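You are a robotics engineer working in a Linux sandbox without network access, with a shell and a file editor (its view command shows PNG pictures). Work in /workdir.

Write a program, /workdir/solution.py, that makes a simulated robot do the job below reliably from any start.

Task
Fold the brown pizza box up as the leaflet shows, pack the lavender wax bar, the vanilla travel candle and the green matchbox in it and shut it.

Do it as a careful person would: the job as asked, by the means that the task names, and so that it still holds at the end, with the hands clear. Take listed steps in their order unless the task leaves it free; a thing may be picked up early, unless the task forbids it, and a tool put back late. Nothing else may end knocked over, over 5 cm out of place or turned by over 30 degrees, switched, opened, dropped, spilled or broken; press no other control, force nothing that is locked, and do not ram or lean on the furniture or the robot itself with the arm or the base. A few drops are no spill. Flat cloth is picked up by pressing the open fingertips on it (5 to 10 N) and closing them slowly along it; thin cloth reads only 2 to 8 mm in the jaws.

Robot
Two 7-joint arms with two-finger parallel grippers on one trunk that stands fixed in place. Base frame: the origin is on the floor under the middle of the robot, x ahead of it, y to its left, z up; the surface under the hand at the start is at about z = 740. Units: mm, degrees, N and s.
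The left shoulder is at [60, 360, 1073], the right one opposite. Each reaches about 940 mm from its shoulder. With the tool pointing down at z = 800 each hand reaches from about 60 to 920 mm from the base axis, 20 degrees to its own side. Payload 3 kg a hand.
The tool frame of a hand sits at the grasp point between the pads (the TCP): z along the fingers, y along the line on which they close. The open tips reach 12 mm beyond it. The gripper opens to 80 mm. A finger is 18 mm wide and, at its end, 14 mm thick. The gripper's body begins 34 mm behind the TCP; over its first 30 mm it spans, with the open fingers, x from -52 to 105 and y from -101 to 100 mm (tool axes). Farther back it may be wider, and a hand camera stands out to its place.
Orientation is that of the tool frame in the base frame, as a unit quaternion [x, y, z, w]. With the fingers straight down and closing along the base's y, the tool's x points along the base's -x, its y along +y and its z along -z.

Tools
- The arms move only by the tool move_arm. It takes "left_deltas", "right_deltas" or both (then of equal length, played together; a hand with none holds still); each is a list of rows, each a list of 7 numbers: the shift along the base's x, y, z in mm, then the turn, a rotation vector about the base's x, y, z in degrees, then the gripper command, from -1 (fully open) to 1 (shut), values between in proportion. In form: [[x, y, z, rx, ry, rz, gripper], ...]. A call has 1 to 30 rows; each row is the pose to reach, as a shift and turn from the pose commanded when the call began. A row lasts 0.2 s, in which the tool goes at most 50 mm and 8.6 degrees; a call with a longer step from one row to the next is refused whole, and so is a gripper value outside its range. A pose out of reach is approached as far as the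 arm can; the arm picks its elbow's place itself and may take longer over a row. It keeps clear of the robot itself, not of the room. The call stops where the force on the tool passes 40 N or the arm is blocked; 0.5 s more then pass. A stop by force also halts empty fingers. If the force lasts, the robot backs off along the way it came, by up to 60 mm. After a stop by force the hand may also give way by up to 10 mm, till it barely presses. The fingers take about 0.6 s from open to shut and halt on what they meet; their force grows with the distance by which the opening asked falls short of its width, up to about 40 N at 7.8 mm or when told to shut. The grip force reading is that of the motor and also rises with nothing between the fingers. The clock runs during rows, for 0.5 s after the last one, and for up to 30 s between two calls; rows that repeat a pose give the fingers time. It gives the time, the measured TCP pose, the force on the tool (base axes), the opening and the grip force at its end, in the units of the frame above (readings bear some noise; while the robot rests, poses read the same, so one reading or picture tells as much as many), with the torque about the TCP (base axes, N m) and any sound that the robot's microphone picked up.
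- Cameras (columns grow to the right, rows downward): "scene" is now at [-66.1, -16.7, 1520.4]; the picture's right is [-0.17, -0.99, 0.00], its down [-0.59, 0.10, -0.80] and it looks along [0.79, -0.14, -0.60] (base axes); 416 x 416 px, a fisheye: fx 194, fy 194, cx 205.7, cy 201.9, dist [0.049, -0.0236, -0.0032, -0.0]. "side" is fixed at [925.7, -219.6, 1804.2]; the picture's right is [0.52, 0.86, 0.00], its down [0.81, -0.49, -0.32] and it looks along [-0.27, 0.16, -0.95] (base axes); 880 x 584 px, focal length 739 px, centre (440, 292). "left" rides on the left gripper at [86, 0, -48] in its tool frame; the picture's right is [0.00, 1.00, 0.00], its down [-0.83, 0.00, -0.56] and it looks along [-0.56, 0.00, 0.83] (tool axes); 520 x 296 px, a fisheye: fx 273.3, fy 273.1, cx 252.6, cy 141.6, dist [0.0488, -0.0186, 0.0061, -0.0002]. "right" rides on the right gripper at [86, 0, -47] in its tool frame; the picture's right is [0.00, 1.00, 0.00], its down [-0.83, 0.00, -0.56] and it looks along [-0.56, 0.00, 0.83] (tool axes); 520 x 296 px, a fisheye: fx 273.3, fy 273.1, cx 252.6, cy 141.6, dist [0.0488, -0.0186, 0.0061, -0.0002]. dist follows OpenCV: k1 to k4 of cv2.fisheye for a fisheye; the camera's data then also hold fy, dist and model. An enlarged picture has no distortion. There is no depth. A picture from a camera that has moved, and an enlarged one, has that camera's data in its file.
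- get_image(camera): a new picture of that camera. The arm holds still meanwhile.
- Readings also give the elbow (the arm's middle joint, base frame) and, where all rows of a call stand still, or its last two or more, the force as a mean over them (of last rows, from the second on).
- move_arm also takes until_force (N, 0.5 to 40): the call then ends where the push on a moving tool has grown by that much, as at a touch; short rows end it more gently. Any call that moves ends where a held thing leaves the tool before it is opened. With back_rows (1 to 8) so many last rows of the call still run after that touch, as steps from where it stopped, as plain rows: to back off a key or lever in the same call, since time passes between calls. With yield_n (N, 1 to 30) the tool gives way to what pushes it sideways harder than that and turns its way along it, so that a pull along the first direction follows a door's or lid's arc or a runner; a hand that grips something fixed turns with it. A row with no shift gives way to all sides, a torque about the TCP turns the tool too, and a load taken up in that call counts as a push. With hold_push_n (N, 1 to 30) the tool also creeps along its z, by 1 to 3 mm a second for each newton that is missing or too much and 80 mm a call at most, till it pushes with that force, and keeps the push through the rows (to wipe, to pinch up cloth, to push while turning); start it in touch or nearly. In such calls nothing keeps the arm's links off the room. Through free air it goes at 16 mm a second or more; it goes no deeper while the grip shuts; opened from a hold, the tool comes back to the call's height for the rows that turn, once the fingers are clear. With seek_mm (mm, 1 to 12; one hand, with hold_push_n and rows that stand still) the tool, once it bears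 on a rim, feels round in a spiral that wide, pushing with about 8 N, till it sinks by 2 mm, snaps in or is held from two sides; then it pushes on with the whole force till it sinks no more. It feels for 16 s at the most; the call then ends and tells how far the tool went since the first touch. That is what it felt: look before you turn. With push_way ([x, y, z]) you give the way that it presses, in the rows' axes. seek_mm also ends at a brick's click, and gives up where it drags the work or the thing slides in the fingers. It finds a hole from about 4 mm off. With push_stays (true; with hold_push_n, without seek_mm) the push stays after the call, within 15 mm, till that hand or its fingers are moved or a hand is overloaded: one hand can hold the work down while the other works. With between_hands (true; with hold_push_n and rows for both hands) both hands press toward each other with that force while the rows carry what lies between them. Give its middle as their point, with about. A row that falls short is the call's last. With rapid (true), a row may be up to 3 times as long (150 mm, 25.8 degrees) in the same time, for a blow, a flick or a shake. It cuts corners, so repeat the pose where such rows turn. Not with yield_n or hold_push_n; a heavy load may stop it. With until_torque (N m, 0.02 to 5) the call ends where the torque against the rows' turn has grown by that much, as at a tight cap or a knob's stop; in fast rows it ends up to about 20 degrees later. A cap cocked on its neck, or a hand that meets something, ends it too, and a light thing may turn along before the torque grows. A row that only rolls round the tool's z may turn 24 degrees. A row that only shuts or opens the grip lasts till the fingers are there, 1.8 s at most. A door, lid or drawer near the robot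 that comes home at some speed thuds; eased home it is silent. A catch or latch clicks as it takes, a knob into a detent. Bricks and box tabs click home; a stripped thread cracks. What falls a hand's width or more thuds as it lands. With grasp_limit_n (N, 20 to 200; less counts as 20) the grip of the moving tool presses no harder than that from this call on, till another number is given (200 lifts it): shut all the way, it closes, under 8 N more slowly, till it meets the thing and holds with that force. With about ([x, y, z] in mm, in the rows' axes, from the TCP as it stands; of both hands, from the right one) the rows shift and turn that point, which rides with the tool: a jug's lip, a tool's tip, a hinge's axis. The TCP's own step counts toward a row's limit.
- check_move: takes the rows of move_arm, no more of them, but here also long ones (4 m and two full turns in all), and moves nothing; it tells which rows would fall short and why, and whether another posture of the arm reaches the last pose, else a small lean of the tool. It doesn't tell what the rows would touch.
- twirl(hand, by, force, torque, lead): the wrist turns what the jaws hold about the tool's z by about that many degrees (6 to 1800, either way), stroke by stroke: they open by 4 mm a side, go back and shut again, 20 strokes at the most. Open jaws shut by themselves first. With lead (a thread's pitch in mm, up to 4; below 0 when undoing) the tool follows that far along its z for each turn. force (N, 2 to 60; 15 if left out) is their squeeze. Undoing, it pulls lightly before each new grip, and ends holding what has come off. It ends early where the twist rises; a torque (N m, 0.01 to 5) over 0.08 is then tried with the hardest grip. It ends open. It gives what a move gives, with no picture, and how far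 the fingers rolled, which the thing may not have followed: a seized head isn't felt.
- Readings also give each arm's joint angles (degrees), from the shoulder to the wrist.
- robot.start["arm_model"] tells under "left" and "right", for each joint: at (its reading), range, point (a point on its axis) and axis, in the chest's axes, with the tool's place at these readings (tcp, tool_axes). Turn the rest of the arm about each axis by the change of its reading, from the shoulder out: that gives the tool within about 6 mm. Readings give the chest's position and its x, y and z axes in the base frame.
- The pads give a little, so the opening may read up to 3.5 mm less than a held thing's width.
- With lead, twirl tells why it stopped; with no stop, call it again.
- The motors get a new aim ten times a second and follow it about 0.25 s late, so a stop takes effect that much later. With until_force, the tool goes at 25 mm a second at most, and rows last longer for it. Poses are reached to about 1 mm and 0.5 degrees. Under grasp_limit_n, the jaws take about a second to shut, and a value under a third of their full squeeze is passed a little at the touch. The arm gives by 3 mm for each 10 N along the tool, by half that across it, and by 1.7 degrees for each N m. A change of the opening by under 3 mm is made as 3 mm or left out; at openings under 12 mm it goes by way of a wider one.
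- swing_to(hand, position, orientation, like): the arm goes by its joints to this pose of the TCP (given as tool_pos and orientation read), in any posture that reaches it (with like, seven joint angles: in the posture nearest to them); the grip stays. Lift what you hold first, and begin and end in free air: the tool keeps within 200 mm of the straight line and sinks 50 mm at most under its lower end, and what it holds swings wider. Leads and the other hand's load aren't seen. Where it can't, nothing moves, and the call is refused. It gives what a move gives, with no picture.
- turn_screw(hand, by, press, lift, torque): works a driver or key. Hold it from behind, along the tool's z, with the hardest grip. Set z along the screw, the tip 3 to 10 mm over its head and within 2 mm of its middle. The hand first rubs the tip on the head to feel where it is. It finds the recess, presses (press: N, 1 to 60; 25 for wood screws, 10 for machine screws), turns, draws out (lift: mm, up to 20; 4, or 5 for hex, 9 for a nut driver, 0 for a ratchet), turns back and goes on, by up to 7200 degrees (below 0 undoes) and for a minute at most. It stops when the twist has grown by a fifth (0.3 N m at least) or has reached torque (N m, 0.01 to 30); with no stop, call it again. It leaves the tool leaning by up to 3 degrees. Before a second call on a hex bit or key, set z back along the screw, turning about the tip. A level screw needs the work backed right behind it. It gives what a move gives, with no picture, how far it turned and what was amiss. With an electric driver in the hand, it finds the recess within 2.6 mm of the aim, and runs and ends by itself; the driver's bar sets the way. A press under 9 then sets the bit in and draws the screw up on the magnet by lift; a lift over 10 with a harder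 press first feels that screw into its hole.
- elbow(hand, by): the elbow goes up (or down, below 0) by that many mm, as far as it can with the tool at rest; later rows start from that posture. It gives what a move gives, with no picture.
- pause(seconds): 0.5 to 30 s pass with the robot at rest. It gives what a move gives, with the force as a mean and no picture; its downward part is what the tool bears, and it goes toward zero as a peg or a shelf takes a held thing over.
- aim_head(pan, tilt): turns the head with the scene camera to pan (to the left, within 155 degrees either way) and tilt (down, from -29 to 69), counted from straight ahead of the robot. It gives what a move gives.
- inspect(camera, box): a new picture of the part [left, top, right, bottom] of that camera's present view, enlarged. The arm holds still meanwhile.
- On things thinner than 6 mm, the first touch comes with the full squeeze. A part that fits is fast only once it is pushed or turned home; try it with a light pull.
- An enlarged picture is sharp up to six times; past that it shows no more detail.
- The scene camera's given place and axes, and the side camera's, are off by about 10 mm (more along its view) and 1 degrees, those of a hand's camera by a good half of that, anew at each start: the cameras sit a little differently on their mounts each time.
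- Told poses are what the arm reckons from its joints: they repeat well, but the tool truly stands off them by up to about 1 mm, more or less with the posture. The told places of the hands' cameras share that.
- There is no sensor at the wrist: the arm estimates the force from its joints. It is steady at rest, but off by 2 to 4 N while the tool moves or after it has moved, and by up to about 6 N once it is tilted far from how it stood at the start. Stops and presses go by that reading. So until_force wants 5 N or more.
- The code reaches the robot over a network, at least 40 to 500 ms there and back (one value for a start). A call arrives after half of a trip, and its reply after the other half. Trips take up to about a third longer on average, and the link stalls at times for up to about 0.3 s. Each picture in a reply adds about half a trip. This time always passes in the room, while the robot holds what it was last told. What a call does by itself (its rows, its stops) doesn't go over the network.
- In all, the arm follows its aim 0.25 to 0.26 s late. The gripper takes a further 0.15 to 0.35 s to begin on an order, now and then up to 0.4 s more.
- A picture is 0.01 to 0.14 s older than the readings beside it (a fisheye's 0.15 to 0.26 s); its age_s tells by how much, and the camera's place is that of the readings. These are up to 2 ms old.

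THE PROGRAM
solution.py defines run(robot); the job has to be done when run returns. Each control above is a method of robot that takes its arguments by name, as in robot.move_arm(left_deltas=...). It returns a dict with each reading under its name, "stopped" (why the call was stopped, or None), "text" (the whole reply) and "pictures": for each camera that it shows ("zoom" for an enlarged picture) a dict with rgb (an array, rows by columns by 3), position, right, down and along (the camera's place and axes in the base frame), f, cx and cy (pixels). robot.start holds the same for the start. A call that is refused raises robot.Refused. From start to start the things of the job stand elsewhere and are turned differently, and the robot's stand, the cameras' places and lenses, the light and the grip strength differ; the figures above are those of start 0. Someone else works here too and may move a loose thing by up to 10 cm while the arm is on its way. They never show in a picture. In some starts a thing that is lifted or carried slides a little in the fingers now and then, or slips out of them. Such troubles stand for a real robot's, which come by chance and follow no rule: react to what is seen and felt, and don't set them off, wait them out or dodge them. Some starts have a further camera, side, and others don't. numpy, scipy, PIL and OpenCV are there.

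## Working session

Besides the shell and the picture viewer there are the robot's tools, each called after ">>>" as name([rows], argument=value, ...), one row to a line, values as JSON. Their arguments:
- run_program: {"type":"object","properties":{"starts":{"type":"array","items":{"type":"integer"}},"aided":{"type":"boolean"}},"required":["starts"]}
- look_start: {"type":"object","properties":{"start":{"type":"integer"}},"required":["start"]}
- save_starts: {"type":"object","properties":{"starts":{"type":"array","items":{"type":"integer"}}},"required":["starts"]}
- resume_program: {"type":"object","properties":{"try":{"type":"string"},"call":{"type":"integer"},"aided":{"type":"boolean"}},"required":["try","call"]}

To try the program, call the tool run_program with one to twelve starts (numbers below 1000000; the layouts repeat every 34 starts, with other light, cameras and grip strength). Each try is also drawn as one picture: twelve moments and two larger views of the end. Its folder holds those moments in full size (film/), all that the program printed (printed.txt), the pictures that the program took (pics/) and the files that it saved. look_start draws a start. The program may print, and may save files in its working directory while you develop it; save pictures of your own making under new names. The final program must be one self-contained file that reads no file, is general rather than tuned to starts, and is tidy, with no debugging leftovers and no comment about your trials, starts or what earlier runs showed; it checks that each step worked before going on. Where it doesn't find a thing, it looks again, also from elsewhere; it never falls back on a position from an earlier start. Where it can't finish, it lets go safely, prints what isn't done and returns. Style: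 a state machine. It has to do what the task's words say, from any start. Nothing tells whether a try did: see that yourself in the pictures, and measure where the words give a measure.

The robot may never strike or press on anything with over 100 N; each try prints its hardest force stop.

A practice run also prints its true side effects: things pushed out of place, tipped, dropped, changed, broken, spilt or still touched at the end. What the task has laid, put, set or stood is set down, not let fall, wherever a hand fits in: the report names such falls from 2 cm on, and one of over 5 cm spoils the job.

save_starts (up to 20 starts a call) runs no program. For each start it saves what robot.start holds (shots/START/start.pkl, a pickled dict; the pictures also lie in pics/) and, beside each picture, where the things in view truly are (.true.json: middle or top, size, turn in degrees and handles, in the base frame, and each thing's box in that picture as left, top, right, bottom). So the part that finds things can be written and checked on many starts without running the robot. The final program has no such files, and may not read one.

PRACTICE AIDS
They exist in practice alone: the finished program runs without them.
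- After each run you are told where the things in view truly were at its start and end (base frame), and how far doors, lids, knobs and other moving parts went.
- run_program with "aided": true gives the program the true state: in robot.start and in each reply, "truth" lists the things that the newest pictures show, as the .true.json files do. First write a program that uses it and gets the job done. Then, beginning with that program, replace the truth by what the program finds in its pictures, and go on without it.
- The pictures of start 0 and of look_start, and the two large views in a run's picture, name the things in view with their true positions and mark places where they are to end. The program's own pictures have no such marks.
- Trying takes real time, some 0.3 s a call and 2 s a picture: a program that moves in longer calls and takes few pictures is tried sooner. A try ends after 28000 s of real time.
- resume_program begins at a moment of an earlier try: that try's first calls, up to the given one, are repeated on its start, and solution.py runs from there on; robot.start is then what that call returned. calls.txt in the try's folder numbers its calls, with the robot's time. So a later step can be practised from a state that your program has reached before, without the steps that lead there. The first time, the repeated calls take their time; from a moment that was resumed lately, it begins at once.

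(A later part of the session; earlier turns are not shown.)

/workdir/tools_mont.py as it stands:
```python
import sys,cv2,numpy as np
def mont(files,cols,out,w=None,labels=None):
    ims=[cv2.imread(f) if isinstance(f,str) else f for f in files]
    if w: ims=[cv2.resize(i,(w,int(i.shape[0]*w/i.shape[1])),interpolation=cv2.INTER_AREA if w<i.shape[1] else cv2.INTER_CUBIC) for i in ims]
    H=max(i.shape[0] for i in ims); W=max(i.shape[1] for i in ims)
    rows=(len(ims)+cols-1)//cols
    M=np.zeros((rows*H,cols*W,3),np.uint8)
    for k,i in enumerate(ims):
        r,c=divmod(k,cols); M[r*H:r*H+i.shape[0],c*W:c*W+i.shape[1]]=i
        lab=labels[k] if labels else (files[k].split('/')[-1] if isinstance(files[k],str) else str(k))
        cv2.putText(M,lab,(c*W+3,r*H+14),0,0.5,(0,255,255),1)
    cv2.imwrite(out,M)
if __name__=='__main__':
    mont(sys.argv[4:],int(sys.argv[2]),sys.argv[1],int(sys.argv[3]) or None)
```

View /workdir/v/a.png

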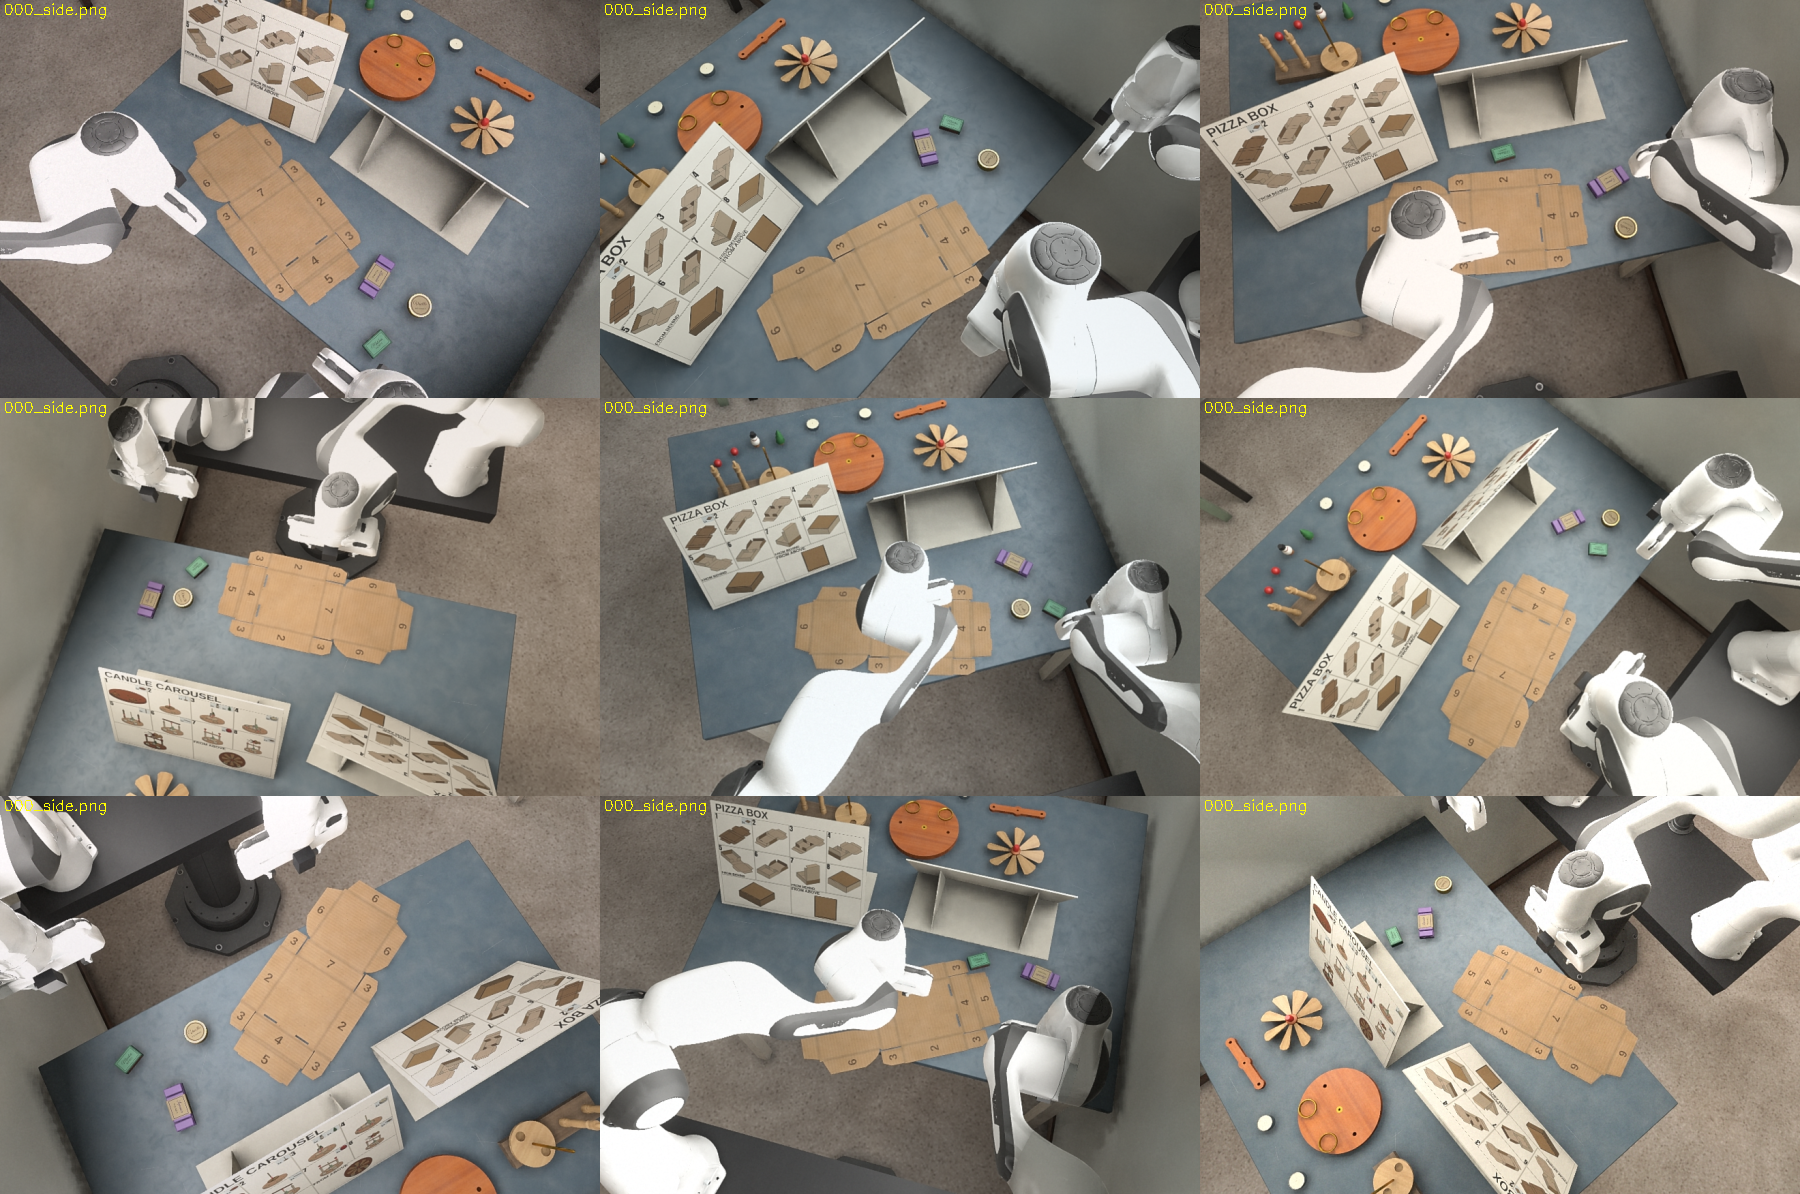

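View /workdir/v/b.png

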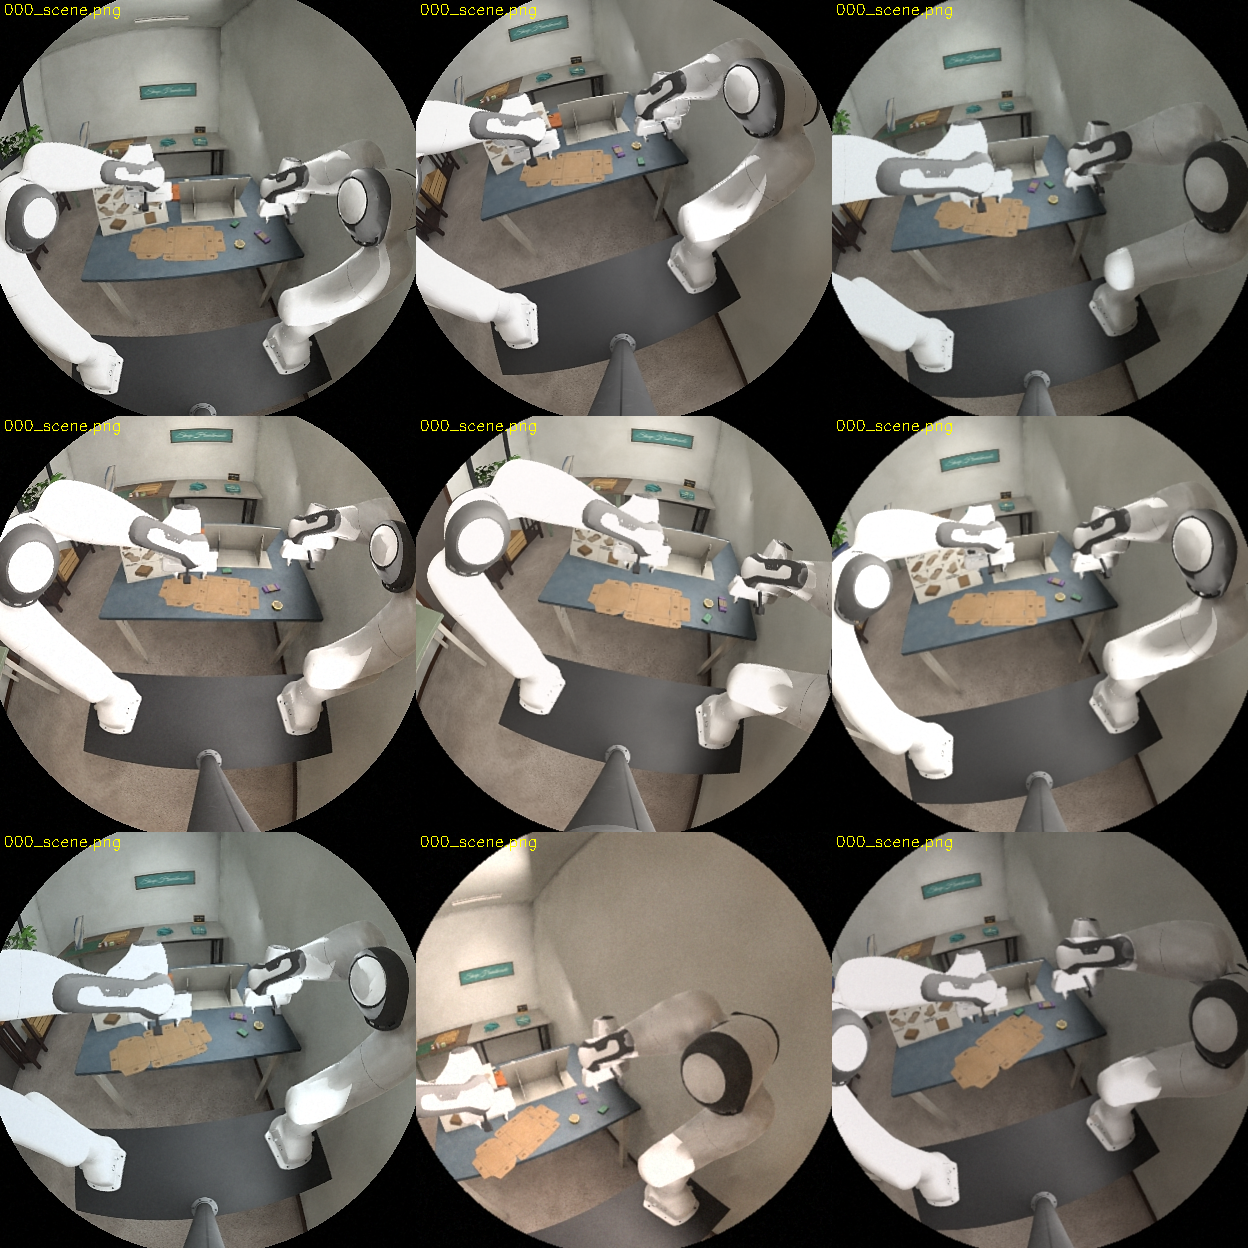

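```bash
cd /workdir; cat > solution.py <<'E'
import numpy as np, pickle
from PIL import Image
def run(robot):
    # side camera zooms (start 3)
    k=0
    for box in ([20,70,360,340],[30,130,190,260],[150,80,310,210],[60,200,230,340],[190,160,360,300]):
        r=robot.inspect(camera='side',box=box)
        print(r['text'])
    rows=[[0,30*i/1.0,0,0,0,0,-1] for i in range(1,11)]
    r=robot.move_arm(left_deltas=[[-a[1]*0.3,a[1],60*(i+1)/10,0,0,0,-1] for i,a in enumerate(rows)])
    print(r['text']); print(r.keys(), r['pictures'].keys())
    for box in ([350,240,580,400],[480,240,600,400],[340,240,460,400],[230,270,400,420]):
        r=robot.inspect(camera='side',box=box)
E
```

```text
(no output)
```

>>> run_program(starts=[3], aided=true)

```text
start 3: the program ran to its end; ended at 4 s after 10 calls; force stops 0; side effects: none; picture: runs/003_start3/film.png
truly, at the start (base frame, mm): brown pizza box middle [606.0, -73.0, 741.0], turned -8.0 degrees; lavender wax bar middle [649.0, -343.0, 749.0], turned 108.0 degrees; brown pizza box inside top [607.0, -72.0, 743.0], turned -8.0 degrees; vanilla travel candle middle [523.0, -347.0, 751.0], turned 48.0 degrees; green matchbox middle [779.0, -101.0, 748.0], turned 96.0 degrees; brown pizza box left back ear middle [516.0, 50.0, 741.0], turned to 0.0 degrees (shut 90.0, open 0.0); brown pizza box left lid wing middle [541.0, 157.0, 741.0], turned to 0.0 degrees (shut 90.0, open 0.0); brown pizza box left side middle [502.0, -59.0, 741.0], turned to 0.0 degrees (shut 90.0, open 0.0); brown pizza box back wall middle [621.0, 36.0, 741.0], turned to -0.0 degrees (shut 90.0, open 0.0); brown pizza box lid middle [635.0, 141.0, 741.0], turned to 0.0 degrees (shut 90.0, open 0.0); brown pizza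 box inner wall middle [585.0, -237.0, 741.0], turned to 0.0 degrees (shut 90.0, open 0.0); brown pizza box wall top middle [588.0, -210.0, 741.0], turned to -0.0 degrees (shut 90.0, open 0.0); brown pizza box front wall middle [592.0, -183.0, 741.0], turned to -0.0 degrees (shut 90.0, open 0.0); brown pizza box lid flap middle [648.0, 241.0, 741.0], turned to 0.0 degrees (shut 90.0, open 0.0); brown pizza box left front ear middle [487.0, -171.0, 741.0], turned to -0.0 degrees (shut 90.0, open 0.0); brown pizza box right front ear middle [696.0, -199.0, 741.0], turned to -0.0 degrees (shut 90.0, open 0.0)
truly, at the end (base frame, mm): brown pizza box middle [606.0, -73.0, 741.0], turned -8.0 degrees; lavender wax bar middle [649.0, -343.0, 749.0], turned 108.0 degrees; brown pizza box inside top [607.0, -72.0, 743.0], turned -8.0 degrees; vanilla travel candle middle [523.0, -347.0, 751.0], turned 48.0 degrees; green matchbox middle [779.0, -101.0, 748.0], turned 96.0 degrees; brown pizza box inner wall middle [585.0, -237.0, 741.0], turned to 0.0 degrees (shut 90.0, open 0.0); brown pizza box wall top middle [588.0, -210.0, 741.0], turned to -0.0 degrees (shut 90.0, open 0.0); brown pizza box front wall middle [592.0, -183.0, 741.0], turned to -0.0 degrees (shut 90.0, open 0.0); brown pizza box left front ear middle [487.0, -171.0, 741.0], turned to -0.0 degrees (shut 90.0, open 0.0); brown pizza box right front ear middle [696.0, -199.0, 741.0], turned to -0.0 degrees (shut 90.0, open 0.0); brown pizza box left lid wing middle [541.0, 157.0, 741.0], turned to 0.0 degrees (shut 90.0, open 0.0); brown pizza box lid flap middle [648.0, 241.0, 741.0], turned to 0.0 degrees (shut 90.0, open 0.0); brown pizza box left side middle [502.0, -59.0, 741.0], turned to 0.0 degrees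 (shut 90.0, open 0.0); brown pizza box right side middle [711.0, -87.0, 741.0], turned to 0.0 degrees (shut 90.0, open 0.0)
truly, parts that move: brown pizza box left back ear turns from 90 (shut) to 0 (open) degrees: 0 at the start, 0 to 0 on the way, 0 at the end; brown pizza box left lid wing turns from 90 (shut) to 0 (open) degrees: 0 at the start, 0 to 0 on the way, 0 at the end; brown pizza box left side turns from 90 (shut) to 0 (open) degrees: 0 at the start, 0 to 0 on the way, 0 at the end; brown pizza box back wall turns from 90 (shut) to 0 (open) degrees: -0 at the start, -0 to -0 on the way, -0 at the end; brown pizza box lid turns from 90 (shut) to 0 (open) degrees: 0 at the start, 0 to 0 on the way, 0 at the end; brown pizza box inner wall turns from 90 (shut) to 0 (open) degrees: 0 at the start, 0 to 0 on the way, 0 at the end; brown pizza box wall top turns from 90 (shut) to 0 (open) degrees: -0 at the start, -0 to -0 on the way, -0 at the end; brown pizza box front wall turns from 90 (shut) to 0 (open) degrees: -0 at the start, -0 to -0 on the way, -0 at the end
2.16 times; it has an f, cx and cy of its own
4.49 times; it has an f, cx and cy of its own
4.49 times; it has an f, cx and cy of its own
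4.17 times; it has an f, cx and cy of its own
4.17 times; it has an f, cx and cy of its own
time_s: 3.4
left_tool_pos: [388.5, 378.4, 1045.0]
left_orientation: [0.001, 1.0, -0.003, 0.001]
left_contact_force: [-1.0, 1.8, 0.3]
left_wrist_torque: [-0.13, 0.05, -0.02]
left_opening: 80.1
left_grasp_force: 0.1
left_joint angles: [7.7, -39.5, -10.7, 158.5, -7.5, 60.6, 2.9]
left_elbow: [-75.1, 394.0, 1369.0]
right_tool_pos: [563.5, -390.1, 1001.5]
right_orientation: [0.0, 1.0, 0.0, 0.0]
right_contact_force: [0.6, -1.6, 1.4]
right_wrist_torque: [0.15, 0.01, 0.04]
right_opening: 80.1
right_grasp_force: 0.1
right_joint angles: [-4.0, -2.4, 0.5, 132.4, 0.0, 50.0, -3.4]
right_elbow: [129.0, -364.0, 1392.1]
left joints allow a turn about the tool's z of: [260.0, -180.0]
chest position: [0.1, -0.1, 1072.8]
chest axes: [[1.0, 0.0001, -0.0002], [-0.0001, 1.0, 0.0001], [0.0002, -0.0001, 1.0]]
head pan, tilt: [1.0, 54.9]
dict_keys(['stopped', 'text', 'time_s', 'left_tool_pos', 'left_orientation', 'left_contact_force', 'left_wrist_torque', 'left_opening', 'left_grasp_force', 'left_joint angles', 'left_elbow', 'right_tool_pos', 'right_orientation', 'right_contact_force', 'right_wrist_torque', 'right_opening', 'right_grasp_force', 'right_joint angles', 'right_elbow', "left joints allow a turn about the tool's z of", 'chest position', 'chest axes', 'head pan, tilt', 'truth', 'pictures']) dict_keys([])
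```

```bash
cd /workdir; ls -R runs/003_start3 | head -60; cat runs/003_start3/calls.txt; ls runs
```

```text
runs/003_start3:
calls.txt
film
film.png
pics
printed.txt
solution.py

runs/003_start3/film:
00_0s.png
01_0s.png
02_0s.png
03_0s.png
04_0s.png
05_0s.png
06_4s.png
07_4s.png
08_4s.png
09_4s.png
10_4s.png
11_4s.png

runs/003_start3/pics:
000_left.json
000_left.png
000_right.json
000_right.png
000_scene.json
000_scene.png
000_side.json
000_side.png
001_zoom.json
001_zoom.png
002_zoom.json
002_zoom.png
003_zoom.json
003_zoom.png
004_zoom.json
004_zoom.png
005_zoom.json
005_zoom.png
007_zoom.json
007_zoom.png
008_zoom.json
008_zoom.png
009_zoom.json
009_zoom.png
010_zoom.json
010_zoom.png
1 0.1 s inspect
2 0.2 s inspect
3 0.4 s inspect
4 0.6 s inspect
5 0.8 s inspect
6 3.4 s move_arm
7 3.5 s inspect
8 3.7 s inspect
9 3.9 s inspect
10 4.0 s inspect
003_start3
```

View /workdir/runs/003_start3/pics/001_zoom.png

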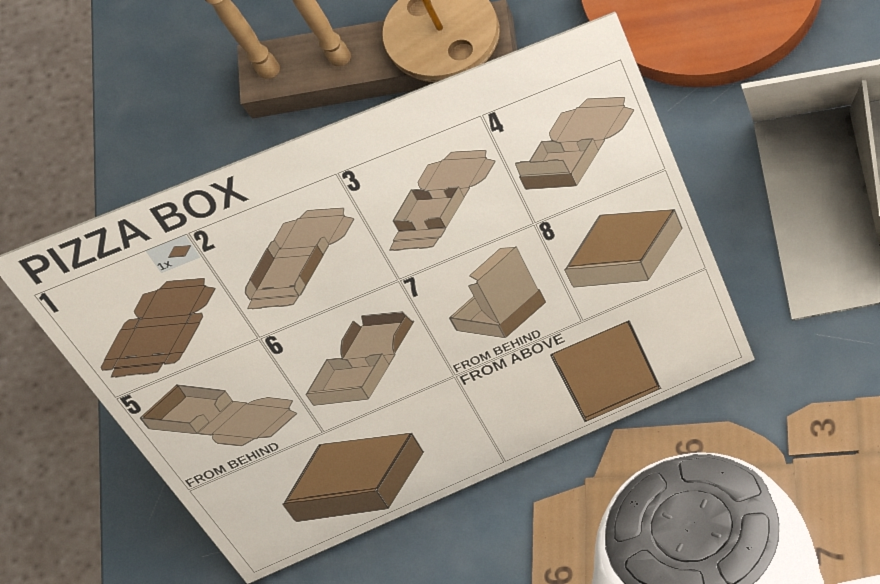

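```bash
cd /workdir; python3 tools_mont.py v/a.png 2 0 runs/003_start3/pics/00{2,3,4,5}_zoom.png;  python3 tools_mont.py v/b.png 2 0 runs/003_start3/pics/0{07,08,09,10}_zoom.png; cat runs/003_start3/pics/002_zoom.json
```

```text
{"position": [286.8, 14.3, 1809.7], "right": [-0.2152, -0.9766, 0.0], "down": [-0.9187, 0.2025, -0.339], "along": [0.331, -0.073, -0.9408], "f": 3048.1, "cx": 1922.5, "cy": 727.8, "age_s": 0.033}
```

View /workdir/v/a.png

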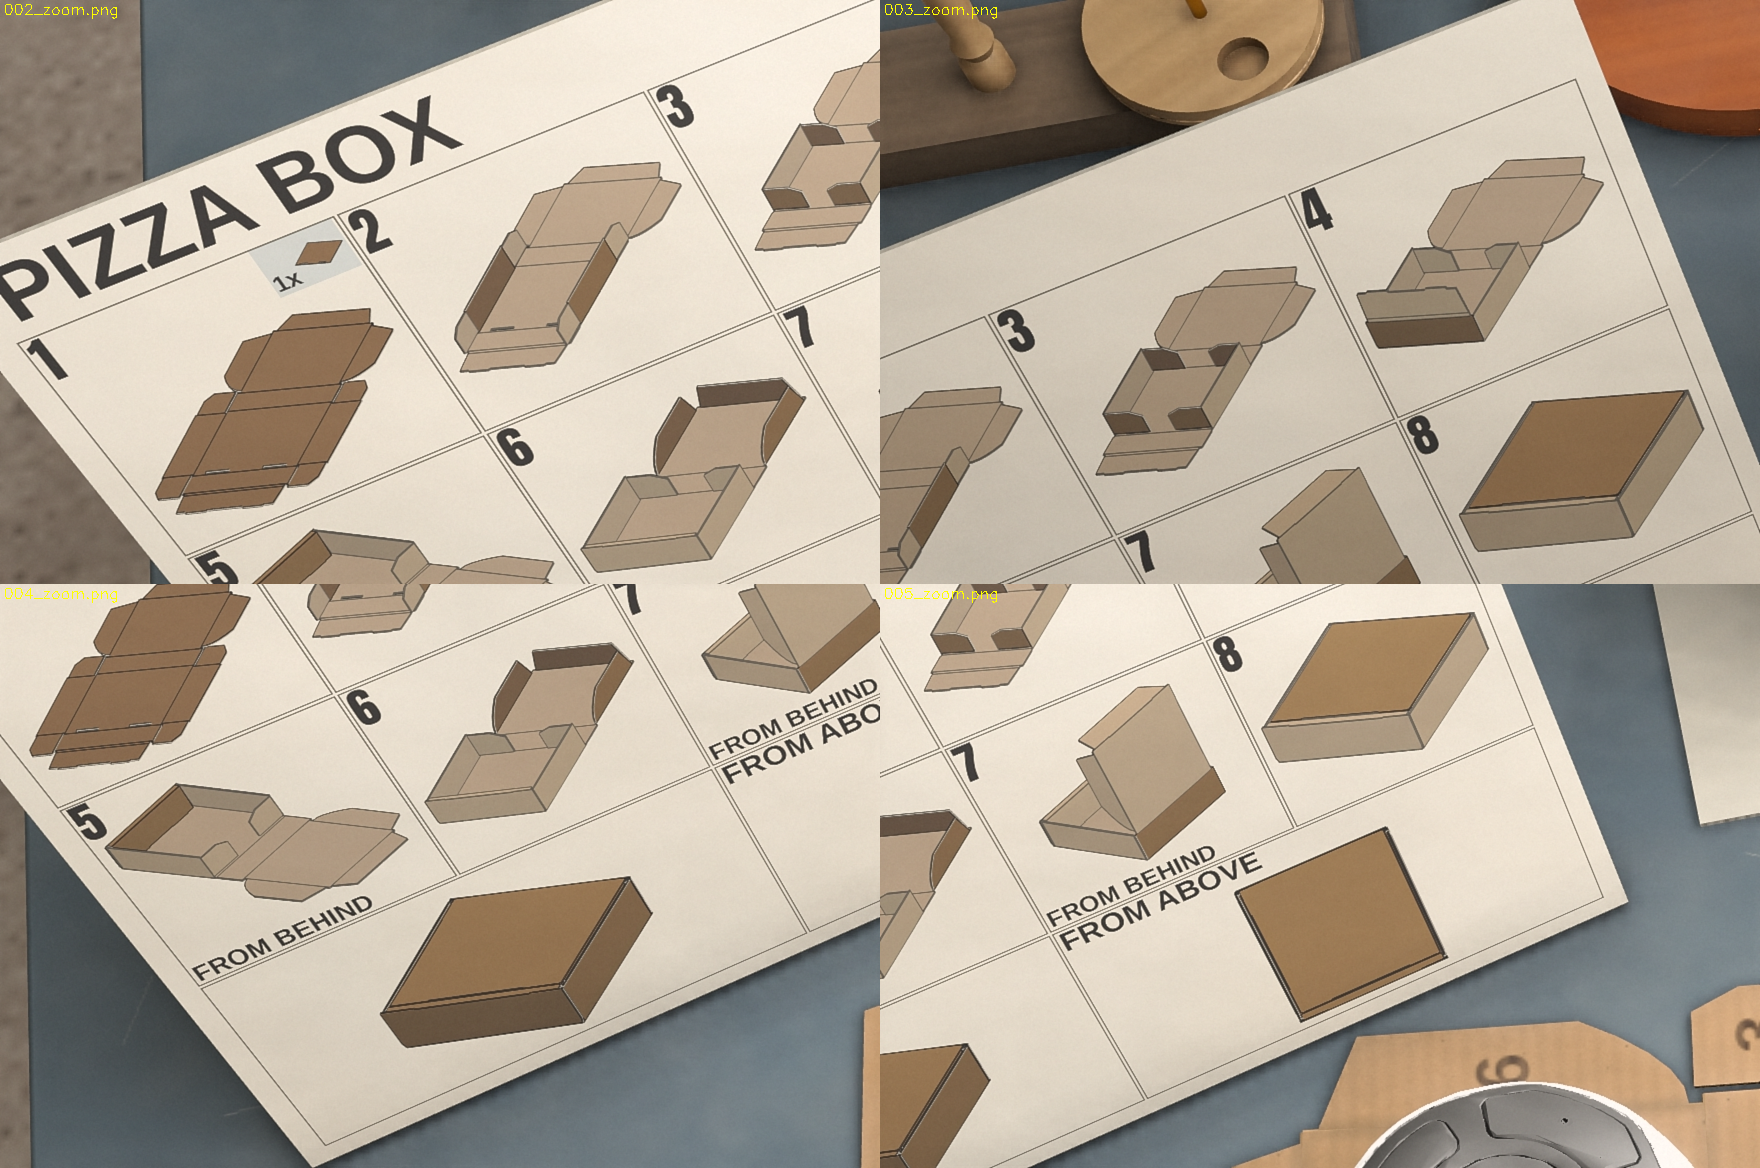

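View /workdir/v/b.png

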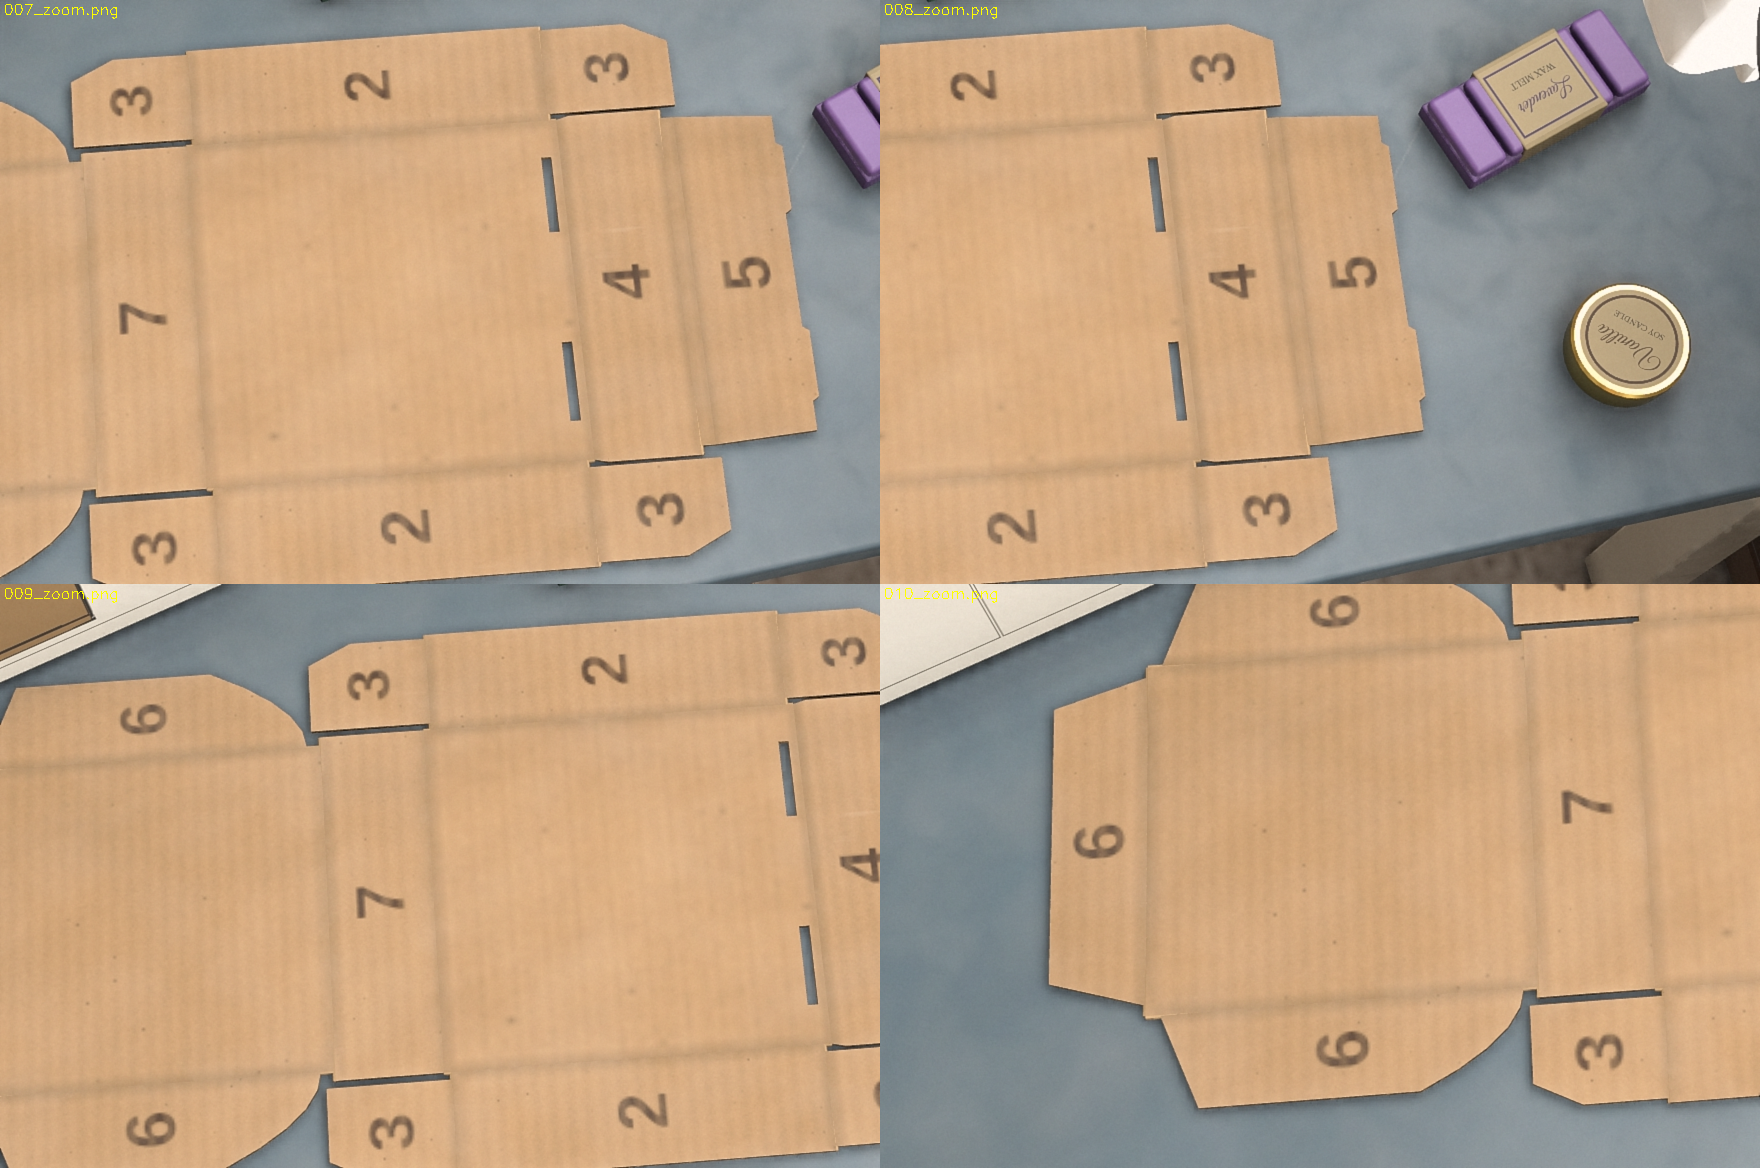

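```bash
cd /workdir; cat > tools_geo.py <<'E'
import json,glob,pickle,os
import numpy as np
from collections import defaultdict
D=defaultdict(lambda: defaultdict(list))
poses={}
for s in range(34):
    T={}
    for f in glob.glob(f'shots/{s}/pics/*.true.json'):
        for t in json.load(open(f))['things']:
            T[t['name']]=t
    b=T['brown pizza box']; c=np.array(b['centre']); 
    # refine yaw
    best=None
    a=np.radians(b['yaw'])
    if 'brown pizza box lid flap' in T and 'brown pizza box inner wall' in T:
        d=np.array(T['brown pizza box lid flap']['pivot'])-np.array(T['brown pizza box inner wall']['pivot'])
        a=np.arctan2(d[1],d[0])-np.pi/2
    else: continue
    R=np.array([[np.cos(a),-np.sin(a),0],[np.sin(a),np.cos(a),0],[0,0,1]])
    for n,t in T.items():
        if 'pizza' in n:
            for k in ('centre','pivot','top'):
                if k in t: D[n][k].append(R.T@(np.array(t[k])-c))
            if 'handles' in t: D[n]['handle'].append(R.T@(np.array(t['handles'][0])-c))
            if 'axis' in t: D[n]['axis'].append(R.T@np.array(t['axis']))
for n in D:
    print(n[15:], {k:(np.round(np.mean(v,0),1).tolist(),len(v)) for k,v in D[n].items()})
E
python3 tools_geo.py
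cat > tools_cam.py <<'E'
import numpy as np, cv2, json
def load(path):
    p=json.load(open(path[:-4]+'.json')); p['rgb']=cv2.imread(path)[:,:,::-1].copy(); return p
def project(p,P):
    d=np.asarray(P,float)-np.asarray(p['position'])
    x=d@np.asarray(p['right']); y=d@np.asarray(p['down']); z=d@np.asarray(p['along'])
    if p.get('model')=='fisheye':
        r=np.hypot(x,y); th=np.arctan2(r,z); k=p['dist']
        td=th*(1+k[0]*th**2+k[1]*th**4+k[2]*th**6+k[3]*th**8)
        s=td/np.maximum(r,1e-9)
        return np.stack([p['f']*s*x+p['cx'],p['fy']*s*y+p['cy']],-1)
    return np.stack([p['f']*x/z+p['cx'],p['f']*y/z+p['cy']],-1)
def ortho(p,c,yaw,z,ur,vr,res):
    # rows: u descending, columns: v descending (as the robot sees)
    u=np.arange(ur[1],ur[0],-res); v=np.arange(vr[1],vr[0],-res)
    V,U=np.meshgrid(v,u); a=np.radians(yaw)
    P=np.stack([c[0]+U*np.cos(a)-V*np.sin(a),c[1]+U*np.sin(a)+V*np.cos(a),np.full(U.shape,z)],-1)
    q=project(p,P).astype(np.float32)
    return cv2.remap(p['rgb'],q[...,0],q[...,1],cv2.INTER_CUBIC)
E
python3 - <<'E'
import sys; sys.path.insert(0,'/workdir')
from tools_cam import *
ims=[]
for n in ('007','009','010'):
    p=load(f'/workdir/runs/003_start3/pics/{n}_zoom.png')
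    ims.append(ortho(p,[606,-73],-7.8,742,(-150,150),(-210,360),1/3))
im=ims[0].copy()
for i in ims[1:]:
    m=(im.sum(2)<30); m=cv2.dilate(m.astype(np.uint8),np.ones((5,5)))>0
    im[m]=i[m]
cv2.imwrite('/workdir/v/a.png',im[:,:,::-1])
E
```

```text
 {'centre': ([0.0, 0.0, 0.0], 8)}
 inside {'top': ([0.3, 1.9, 2.0], 8)}
 left back ear {'centre': ([-105.5, 110.3, 0.0], 8), 'pivot': ([-106.2, 83.3, 0.0], 8), 'handle': ([-95.8, 130.6, 0.0], 8), 'axis': ([1.0, 0.0, 0.0], 8)}
 left lid wing {'centre': ([-95.6, 219.3, 0.0], 8), 'pivot': ([-77.0, 216.4, 0.0], 8), 'handle': ([-108.9, 230.2, 0.0], 8), 'axis': ([-0.0, 1.0, 0.0], 8)}
 back wall {'centre': ([0.1, 110.8, 0.0], 8), 'pivot': ([-0.0, 86.5, 0.0], 8), 'axis': ([1.0, 0.0, 0.0], 8)}
 lid {'centre': ([0.2, 216.2, 0.0], 8), 'pivot': ([0.1, 134.7, 0.0], 8), 'axis': ([1.0, 0.0, 0.0], 8)}
 left side {'centre': ([-105.6, 0.2, 0.0], 7), 'pivot': ([-81.4, -0.1, 0.0], 7), 'axis': ([-0.0, 1.0, 0.0], 7)}
 lid flap {'centre': ([-0.2, 317.3, 0.0], 8), 'pivot': ([0.1, 297.6, 0.0], 8), 'handle': ([0.1, 329.6, 0.0], 8), 'axis': ([1.0, 0.0, 0.0], 8)}
 right lid wing {'centre': ([95.5, 219.3, 0.0], 5), 'pivot': ([76.8, 216.3, 0.0], 5), 'handle': ([109.0, 230.4, 0.0], 5), 'axis': ([0.0, -1.0, 0.0], 5)}
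 right back ear {'centre': ([105.2, 110.3, 0.0], 7), 'pivot': ([106.0, 83.5, 0.0], 7), 'handle': ([101.3, 130.8, 0.0], 7), 'axis': ([1.0, 0.0, 0.0], 7)}
 inner wall {'centre': ([0.2, -165.1, 0.0], 8), 'pivot': ([0.1, -141.4, 0.0], 8), 'handle': ([0.1, -180.7, 0.0], 8), 'axis': ([-1.0, -0.0, 0.0], 8)}
 left front ear {'centre': ([-105.5, -112.3, 0.0], 8), 'pivot': ([-106.0, -83.3, 0.0], 8), 'handle': ([-95.5, -135.2, 0.0], 8), 'axis': ([-1.0, -0.0, 0.0], 8)}
 right side {'centre': ([105.7, 0.3, 0.0], 3), 'pivot': ([81.9, 0.1, 0.0], 3), 'axis': ([0.0, -1.0, 0.0], 3)}
 wall top {'centre': ([-0.2, -138.3, 0.0], 6), 'pivot': ([0.2, -134.6, 0.0], 6), 'axis': ([-1.0, -0.0, 0.0], 6)}
 front wall {'centre': ([0.3, -110.5, 0.0], 3), 'pivot': ([0.2, -86.5, 0.0], 3), 'axis': ([-1.0, -0.0, 0.0], 3)}
 right front ear {'centre': ([105.8, -113.0, 0.0], 1), 'pivot': ([107.0, -83.6, 0.0], 1), 'handle': ([101.8, -135.8, 0.0], 1), 'axis': ([-1.0, -0.0, 0.0], 1)}
```

View /workdir/v/a.png

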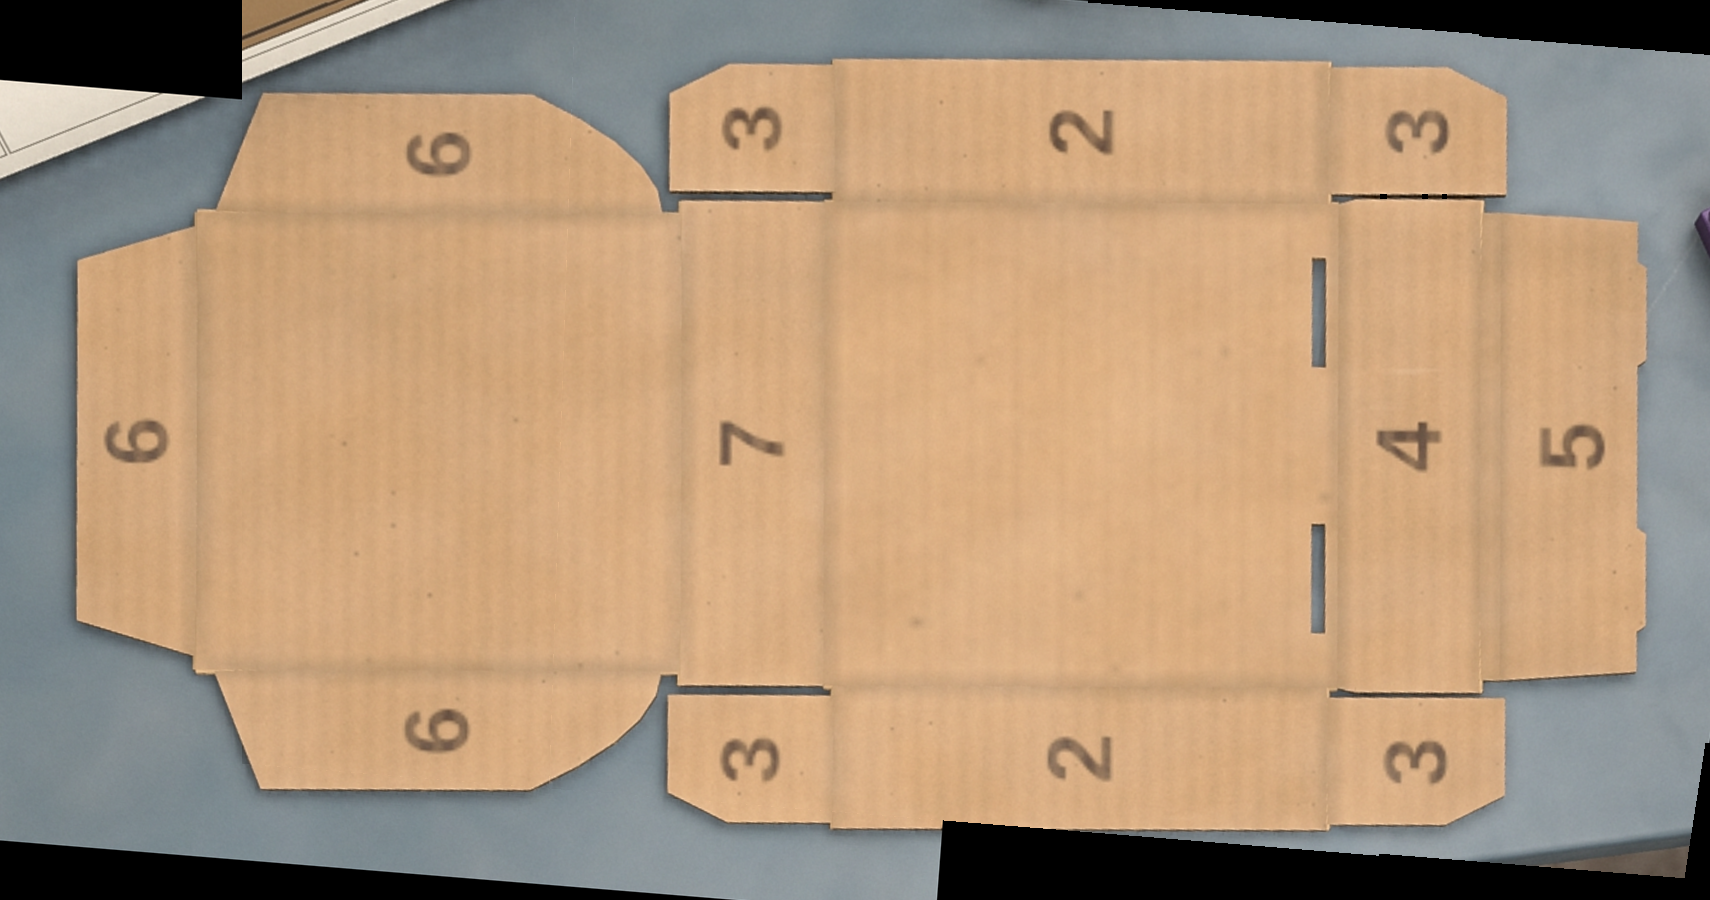

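```bash
mkdir -p /workdir/dev; cd /workdir
cat > dev/lib.py <<'E'
import numpy as np, cv2, pickle
from scipy.spatial.transform import Rotation as Rot
from PIL import Image
np.set_printoptions(precision=1, suppress=True, linewidth=200)
def rot(axis, deg):
    a = np.asarray(axis, float)
    return Rot.from_rotvec(a / np.linalg.norm(a) * np.radians(deg)).as_matrix()
X, Y, Z = np.eye(3)
DOWN = np.diag([-1., 1., -1.])
def V(*a): return np.array(a, float)
class Bot:
    def __init__(s, robot):
        s.robot = robot; s.r = robot.start; s.cmd = {}; s.g = {}
        for h in ('left', 'right'):
            s.sync(h); s.g[h] = -1.0 if s.r[h + '_opening'] > 78 else 1.0 if s.r[h+'_opening']<2 else 1 - s.r[h+'_opening']/40
        s.T = {}; s.note(s.r)
    def note(s, r):
        s.r = r if 'left_tool_pos' in r else s.r
        tr = r.get('truth')
        if tr is not None:
            for t in (tr['things'] if isinstance(tr, dict) else tr):
                s.T[t['name'].replace('brown pizza box', '').strip() or 'box'] = t
            s.seen = [t['name'].replace('brown pizza box', '').strip() or 'box' for t in (tr['things'] if isinstance(tr, dict) else tr)]
    def pose(s, h):
        return np.array(s.r[h + '_tool_pos'], float), Rot.from_quat(s.r[h + '_orientation']).as_matrix()
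    def force(s, h): return np.array(s.r[h + '_contact_force'], float)
    def sync(s, h): s.cmd[h] = s.pose(h)
    def play(s, paths, **kw):
        n = max(len(p) for p in paths.values())
        paths = {h: list(p) + [p[-1]] * (n - len(p)) for h, p in paths.items()}
        for a in range(0, n, 30):
            args = {}
            for h, path in paths.items():
                p0, R0 = s.cmd[h]
                args[h + '_deltas'] = [[*map(float, p - p0), *map(float, np.degrees(Rot.from_matrix(R @ R0.T).as_rotvec())), float(g)] for p, R, g in path[a:a + 30]]
            r = s.robot.move_arm(**args, **kw); s.note(r)
            for h, path in paths.items():
                p, R, g = path[a:a + 30][-1]; s.cmd[h] = (p, R); s.g[h] = g
                if r['stopped']: s.sync(h)
            if r['stopped']:
                print('STOP', r['stopped']); return r
        return r
    def line(s, h, pts, step=40, turn=8):
        p0, R0 = s.cmd[h]; g = s.g[h]; out = []
        for pt in pts:
            p = np.asarray(pt[0], float); R = pt[1] if len(pt) > 1 and pt[1] is not None else R0
            g = pt[2] if len(pt) > 2 else g
            w = Rot.from_matrix(R @ R0.T).as_rotvec()
            n = max(1, int(np.ceil(max(np.linalg.norm(p - p0) / step, np.degrees(np.linalg.norm(w)) / turn))))
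            for i in range(1, n + 1):
                out.append((p0 + (p - p0) * i / n, Rot.from_rotvec(w * i / n).as_matrix() @ R0, g))
            p0, R0 = p, R
        return out
    def go(s, left=None, right=None, step=40, turn=8, **kw):
        return s.play({h: s.line(h, p, step, turn) for h, p in (('left', left), ('right', right)) if p}, **kw)
    def look(s, cam='side', box=None):
        r = s.robot.get_image(camera=cam) if box is None else s.robot.inspect(camera=cam, box=box)
        s.note(r); return list(r['pictures'].values())[0]
    def ang(s, *names):
        return ' '.join(f"{n}={s.T[n]['now']:.0f}{'' if n in s.seen else '?'}" for n in names if n in s.T)
    def frame(s):
        b = s.T['box']; s.o = V(b['centre'][0], b['centre'][1], 740); s.B = rot(Z, b['yaw'])
    def W(s, *p): return s.o + s.B @ V(*p)
    def L(s, p): return s.B.T @ (np.asarray(p) - s.o)
def hand(yaw=0, tilt=0, toward=0):
    """fingers down, camera toward azimuth 180+yaw; the body leans by tilt toward azimuth 'toward'"""
    a = np.radians(toward)
    return rot([-np.sin(a), np.cos(a), 0], tilt) @ rot(Z, yaw) @ DOWN
def tcp(tip, R, off=(0, 0, 12)): return np.asarray(tip, float) - R @ V(*off)
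E
cat > mk.sh <<'E'
#!/bin/sh
cd /workdir; cat dev/lib.py dev/$1.py > solution.py; python3 -m py_compile solution.py
E
chmod +x mk.sh
cat > dev/e1.py <<'E'
def run(robot):
    b = Bot(robot); b.frame()
    print(type(robot.start['truth']), len(b.seen))
    # right hand in front of the left camera
    RL = hand(90, 0); RR = hand(0)
    r = b.go(left=[(V(520, 130, 950), RL)], right=[(V(520, -160, 880), RR, -0.3)])
    print(r['left_joint angles'], r['right_joint angles'], len(b.seen))
    RL = hand(-90, 0)
    r = b.go(left=[(V(520, 130, 950), hand(0)), (V(520, 130, 950), RL), (V(520, 100, 900), hand(-90, 50, 90))])
    print(r['left_joint angles'], b.pose('left')[0], b.cmd['left'][0])
    b.look('left'); b.look('left', [160, 50, 360, 200]); b.look('side')
    r = b.go(right=[(V(520, -160, 880), hand(90), -0.3)])
    print(r['right_joint angles'], b.pose('right')[0], b.cmd['right'][0])
    b.look('left'); b.look('left', [160, 50, 360, 200]); b.look('side')
    b.look('right'); b.look('right', [150, 160, 360, 296])
    r = b.go(right=[(V(520, -160, 880), hand(90), 1)]*4)
    b.look('right', [190, 180, 320, 296])
E
./mk.sh e1
```

```text
(no output)
```

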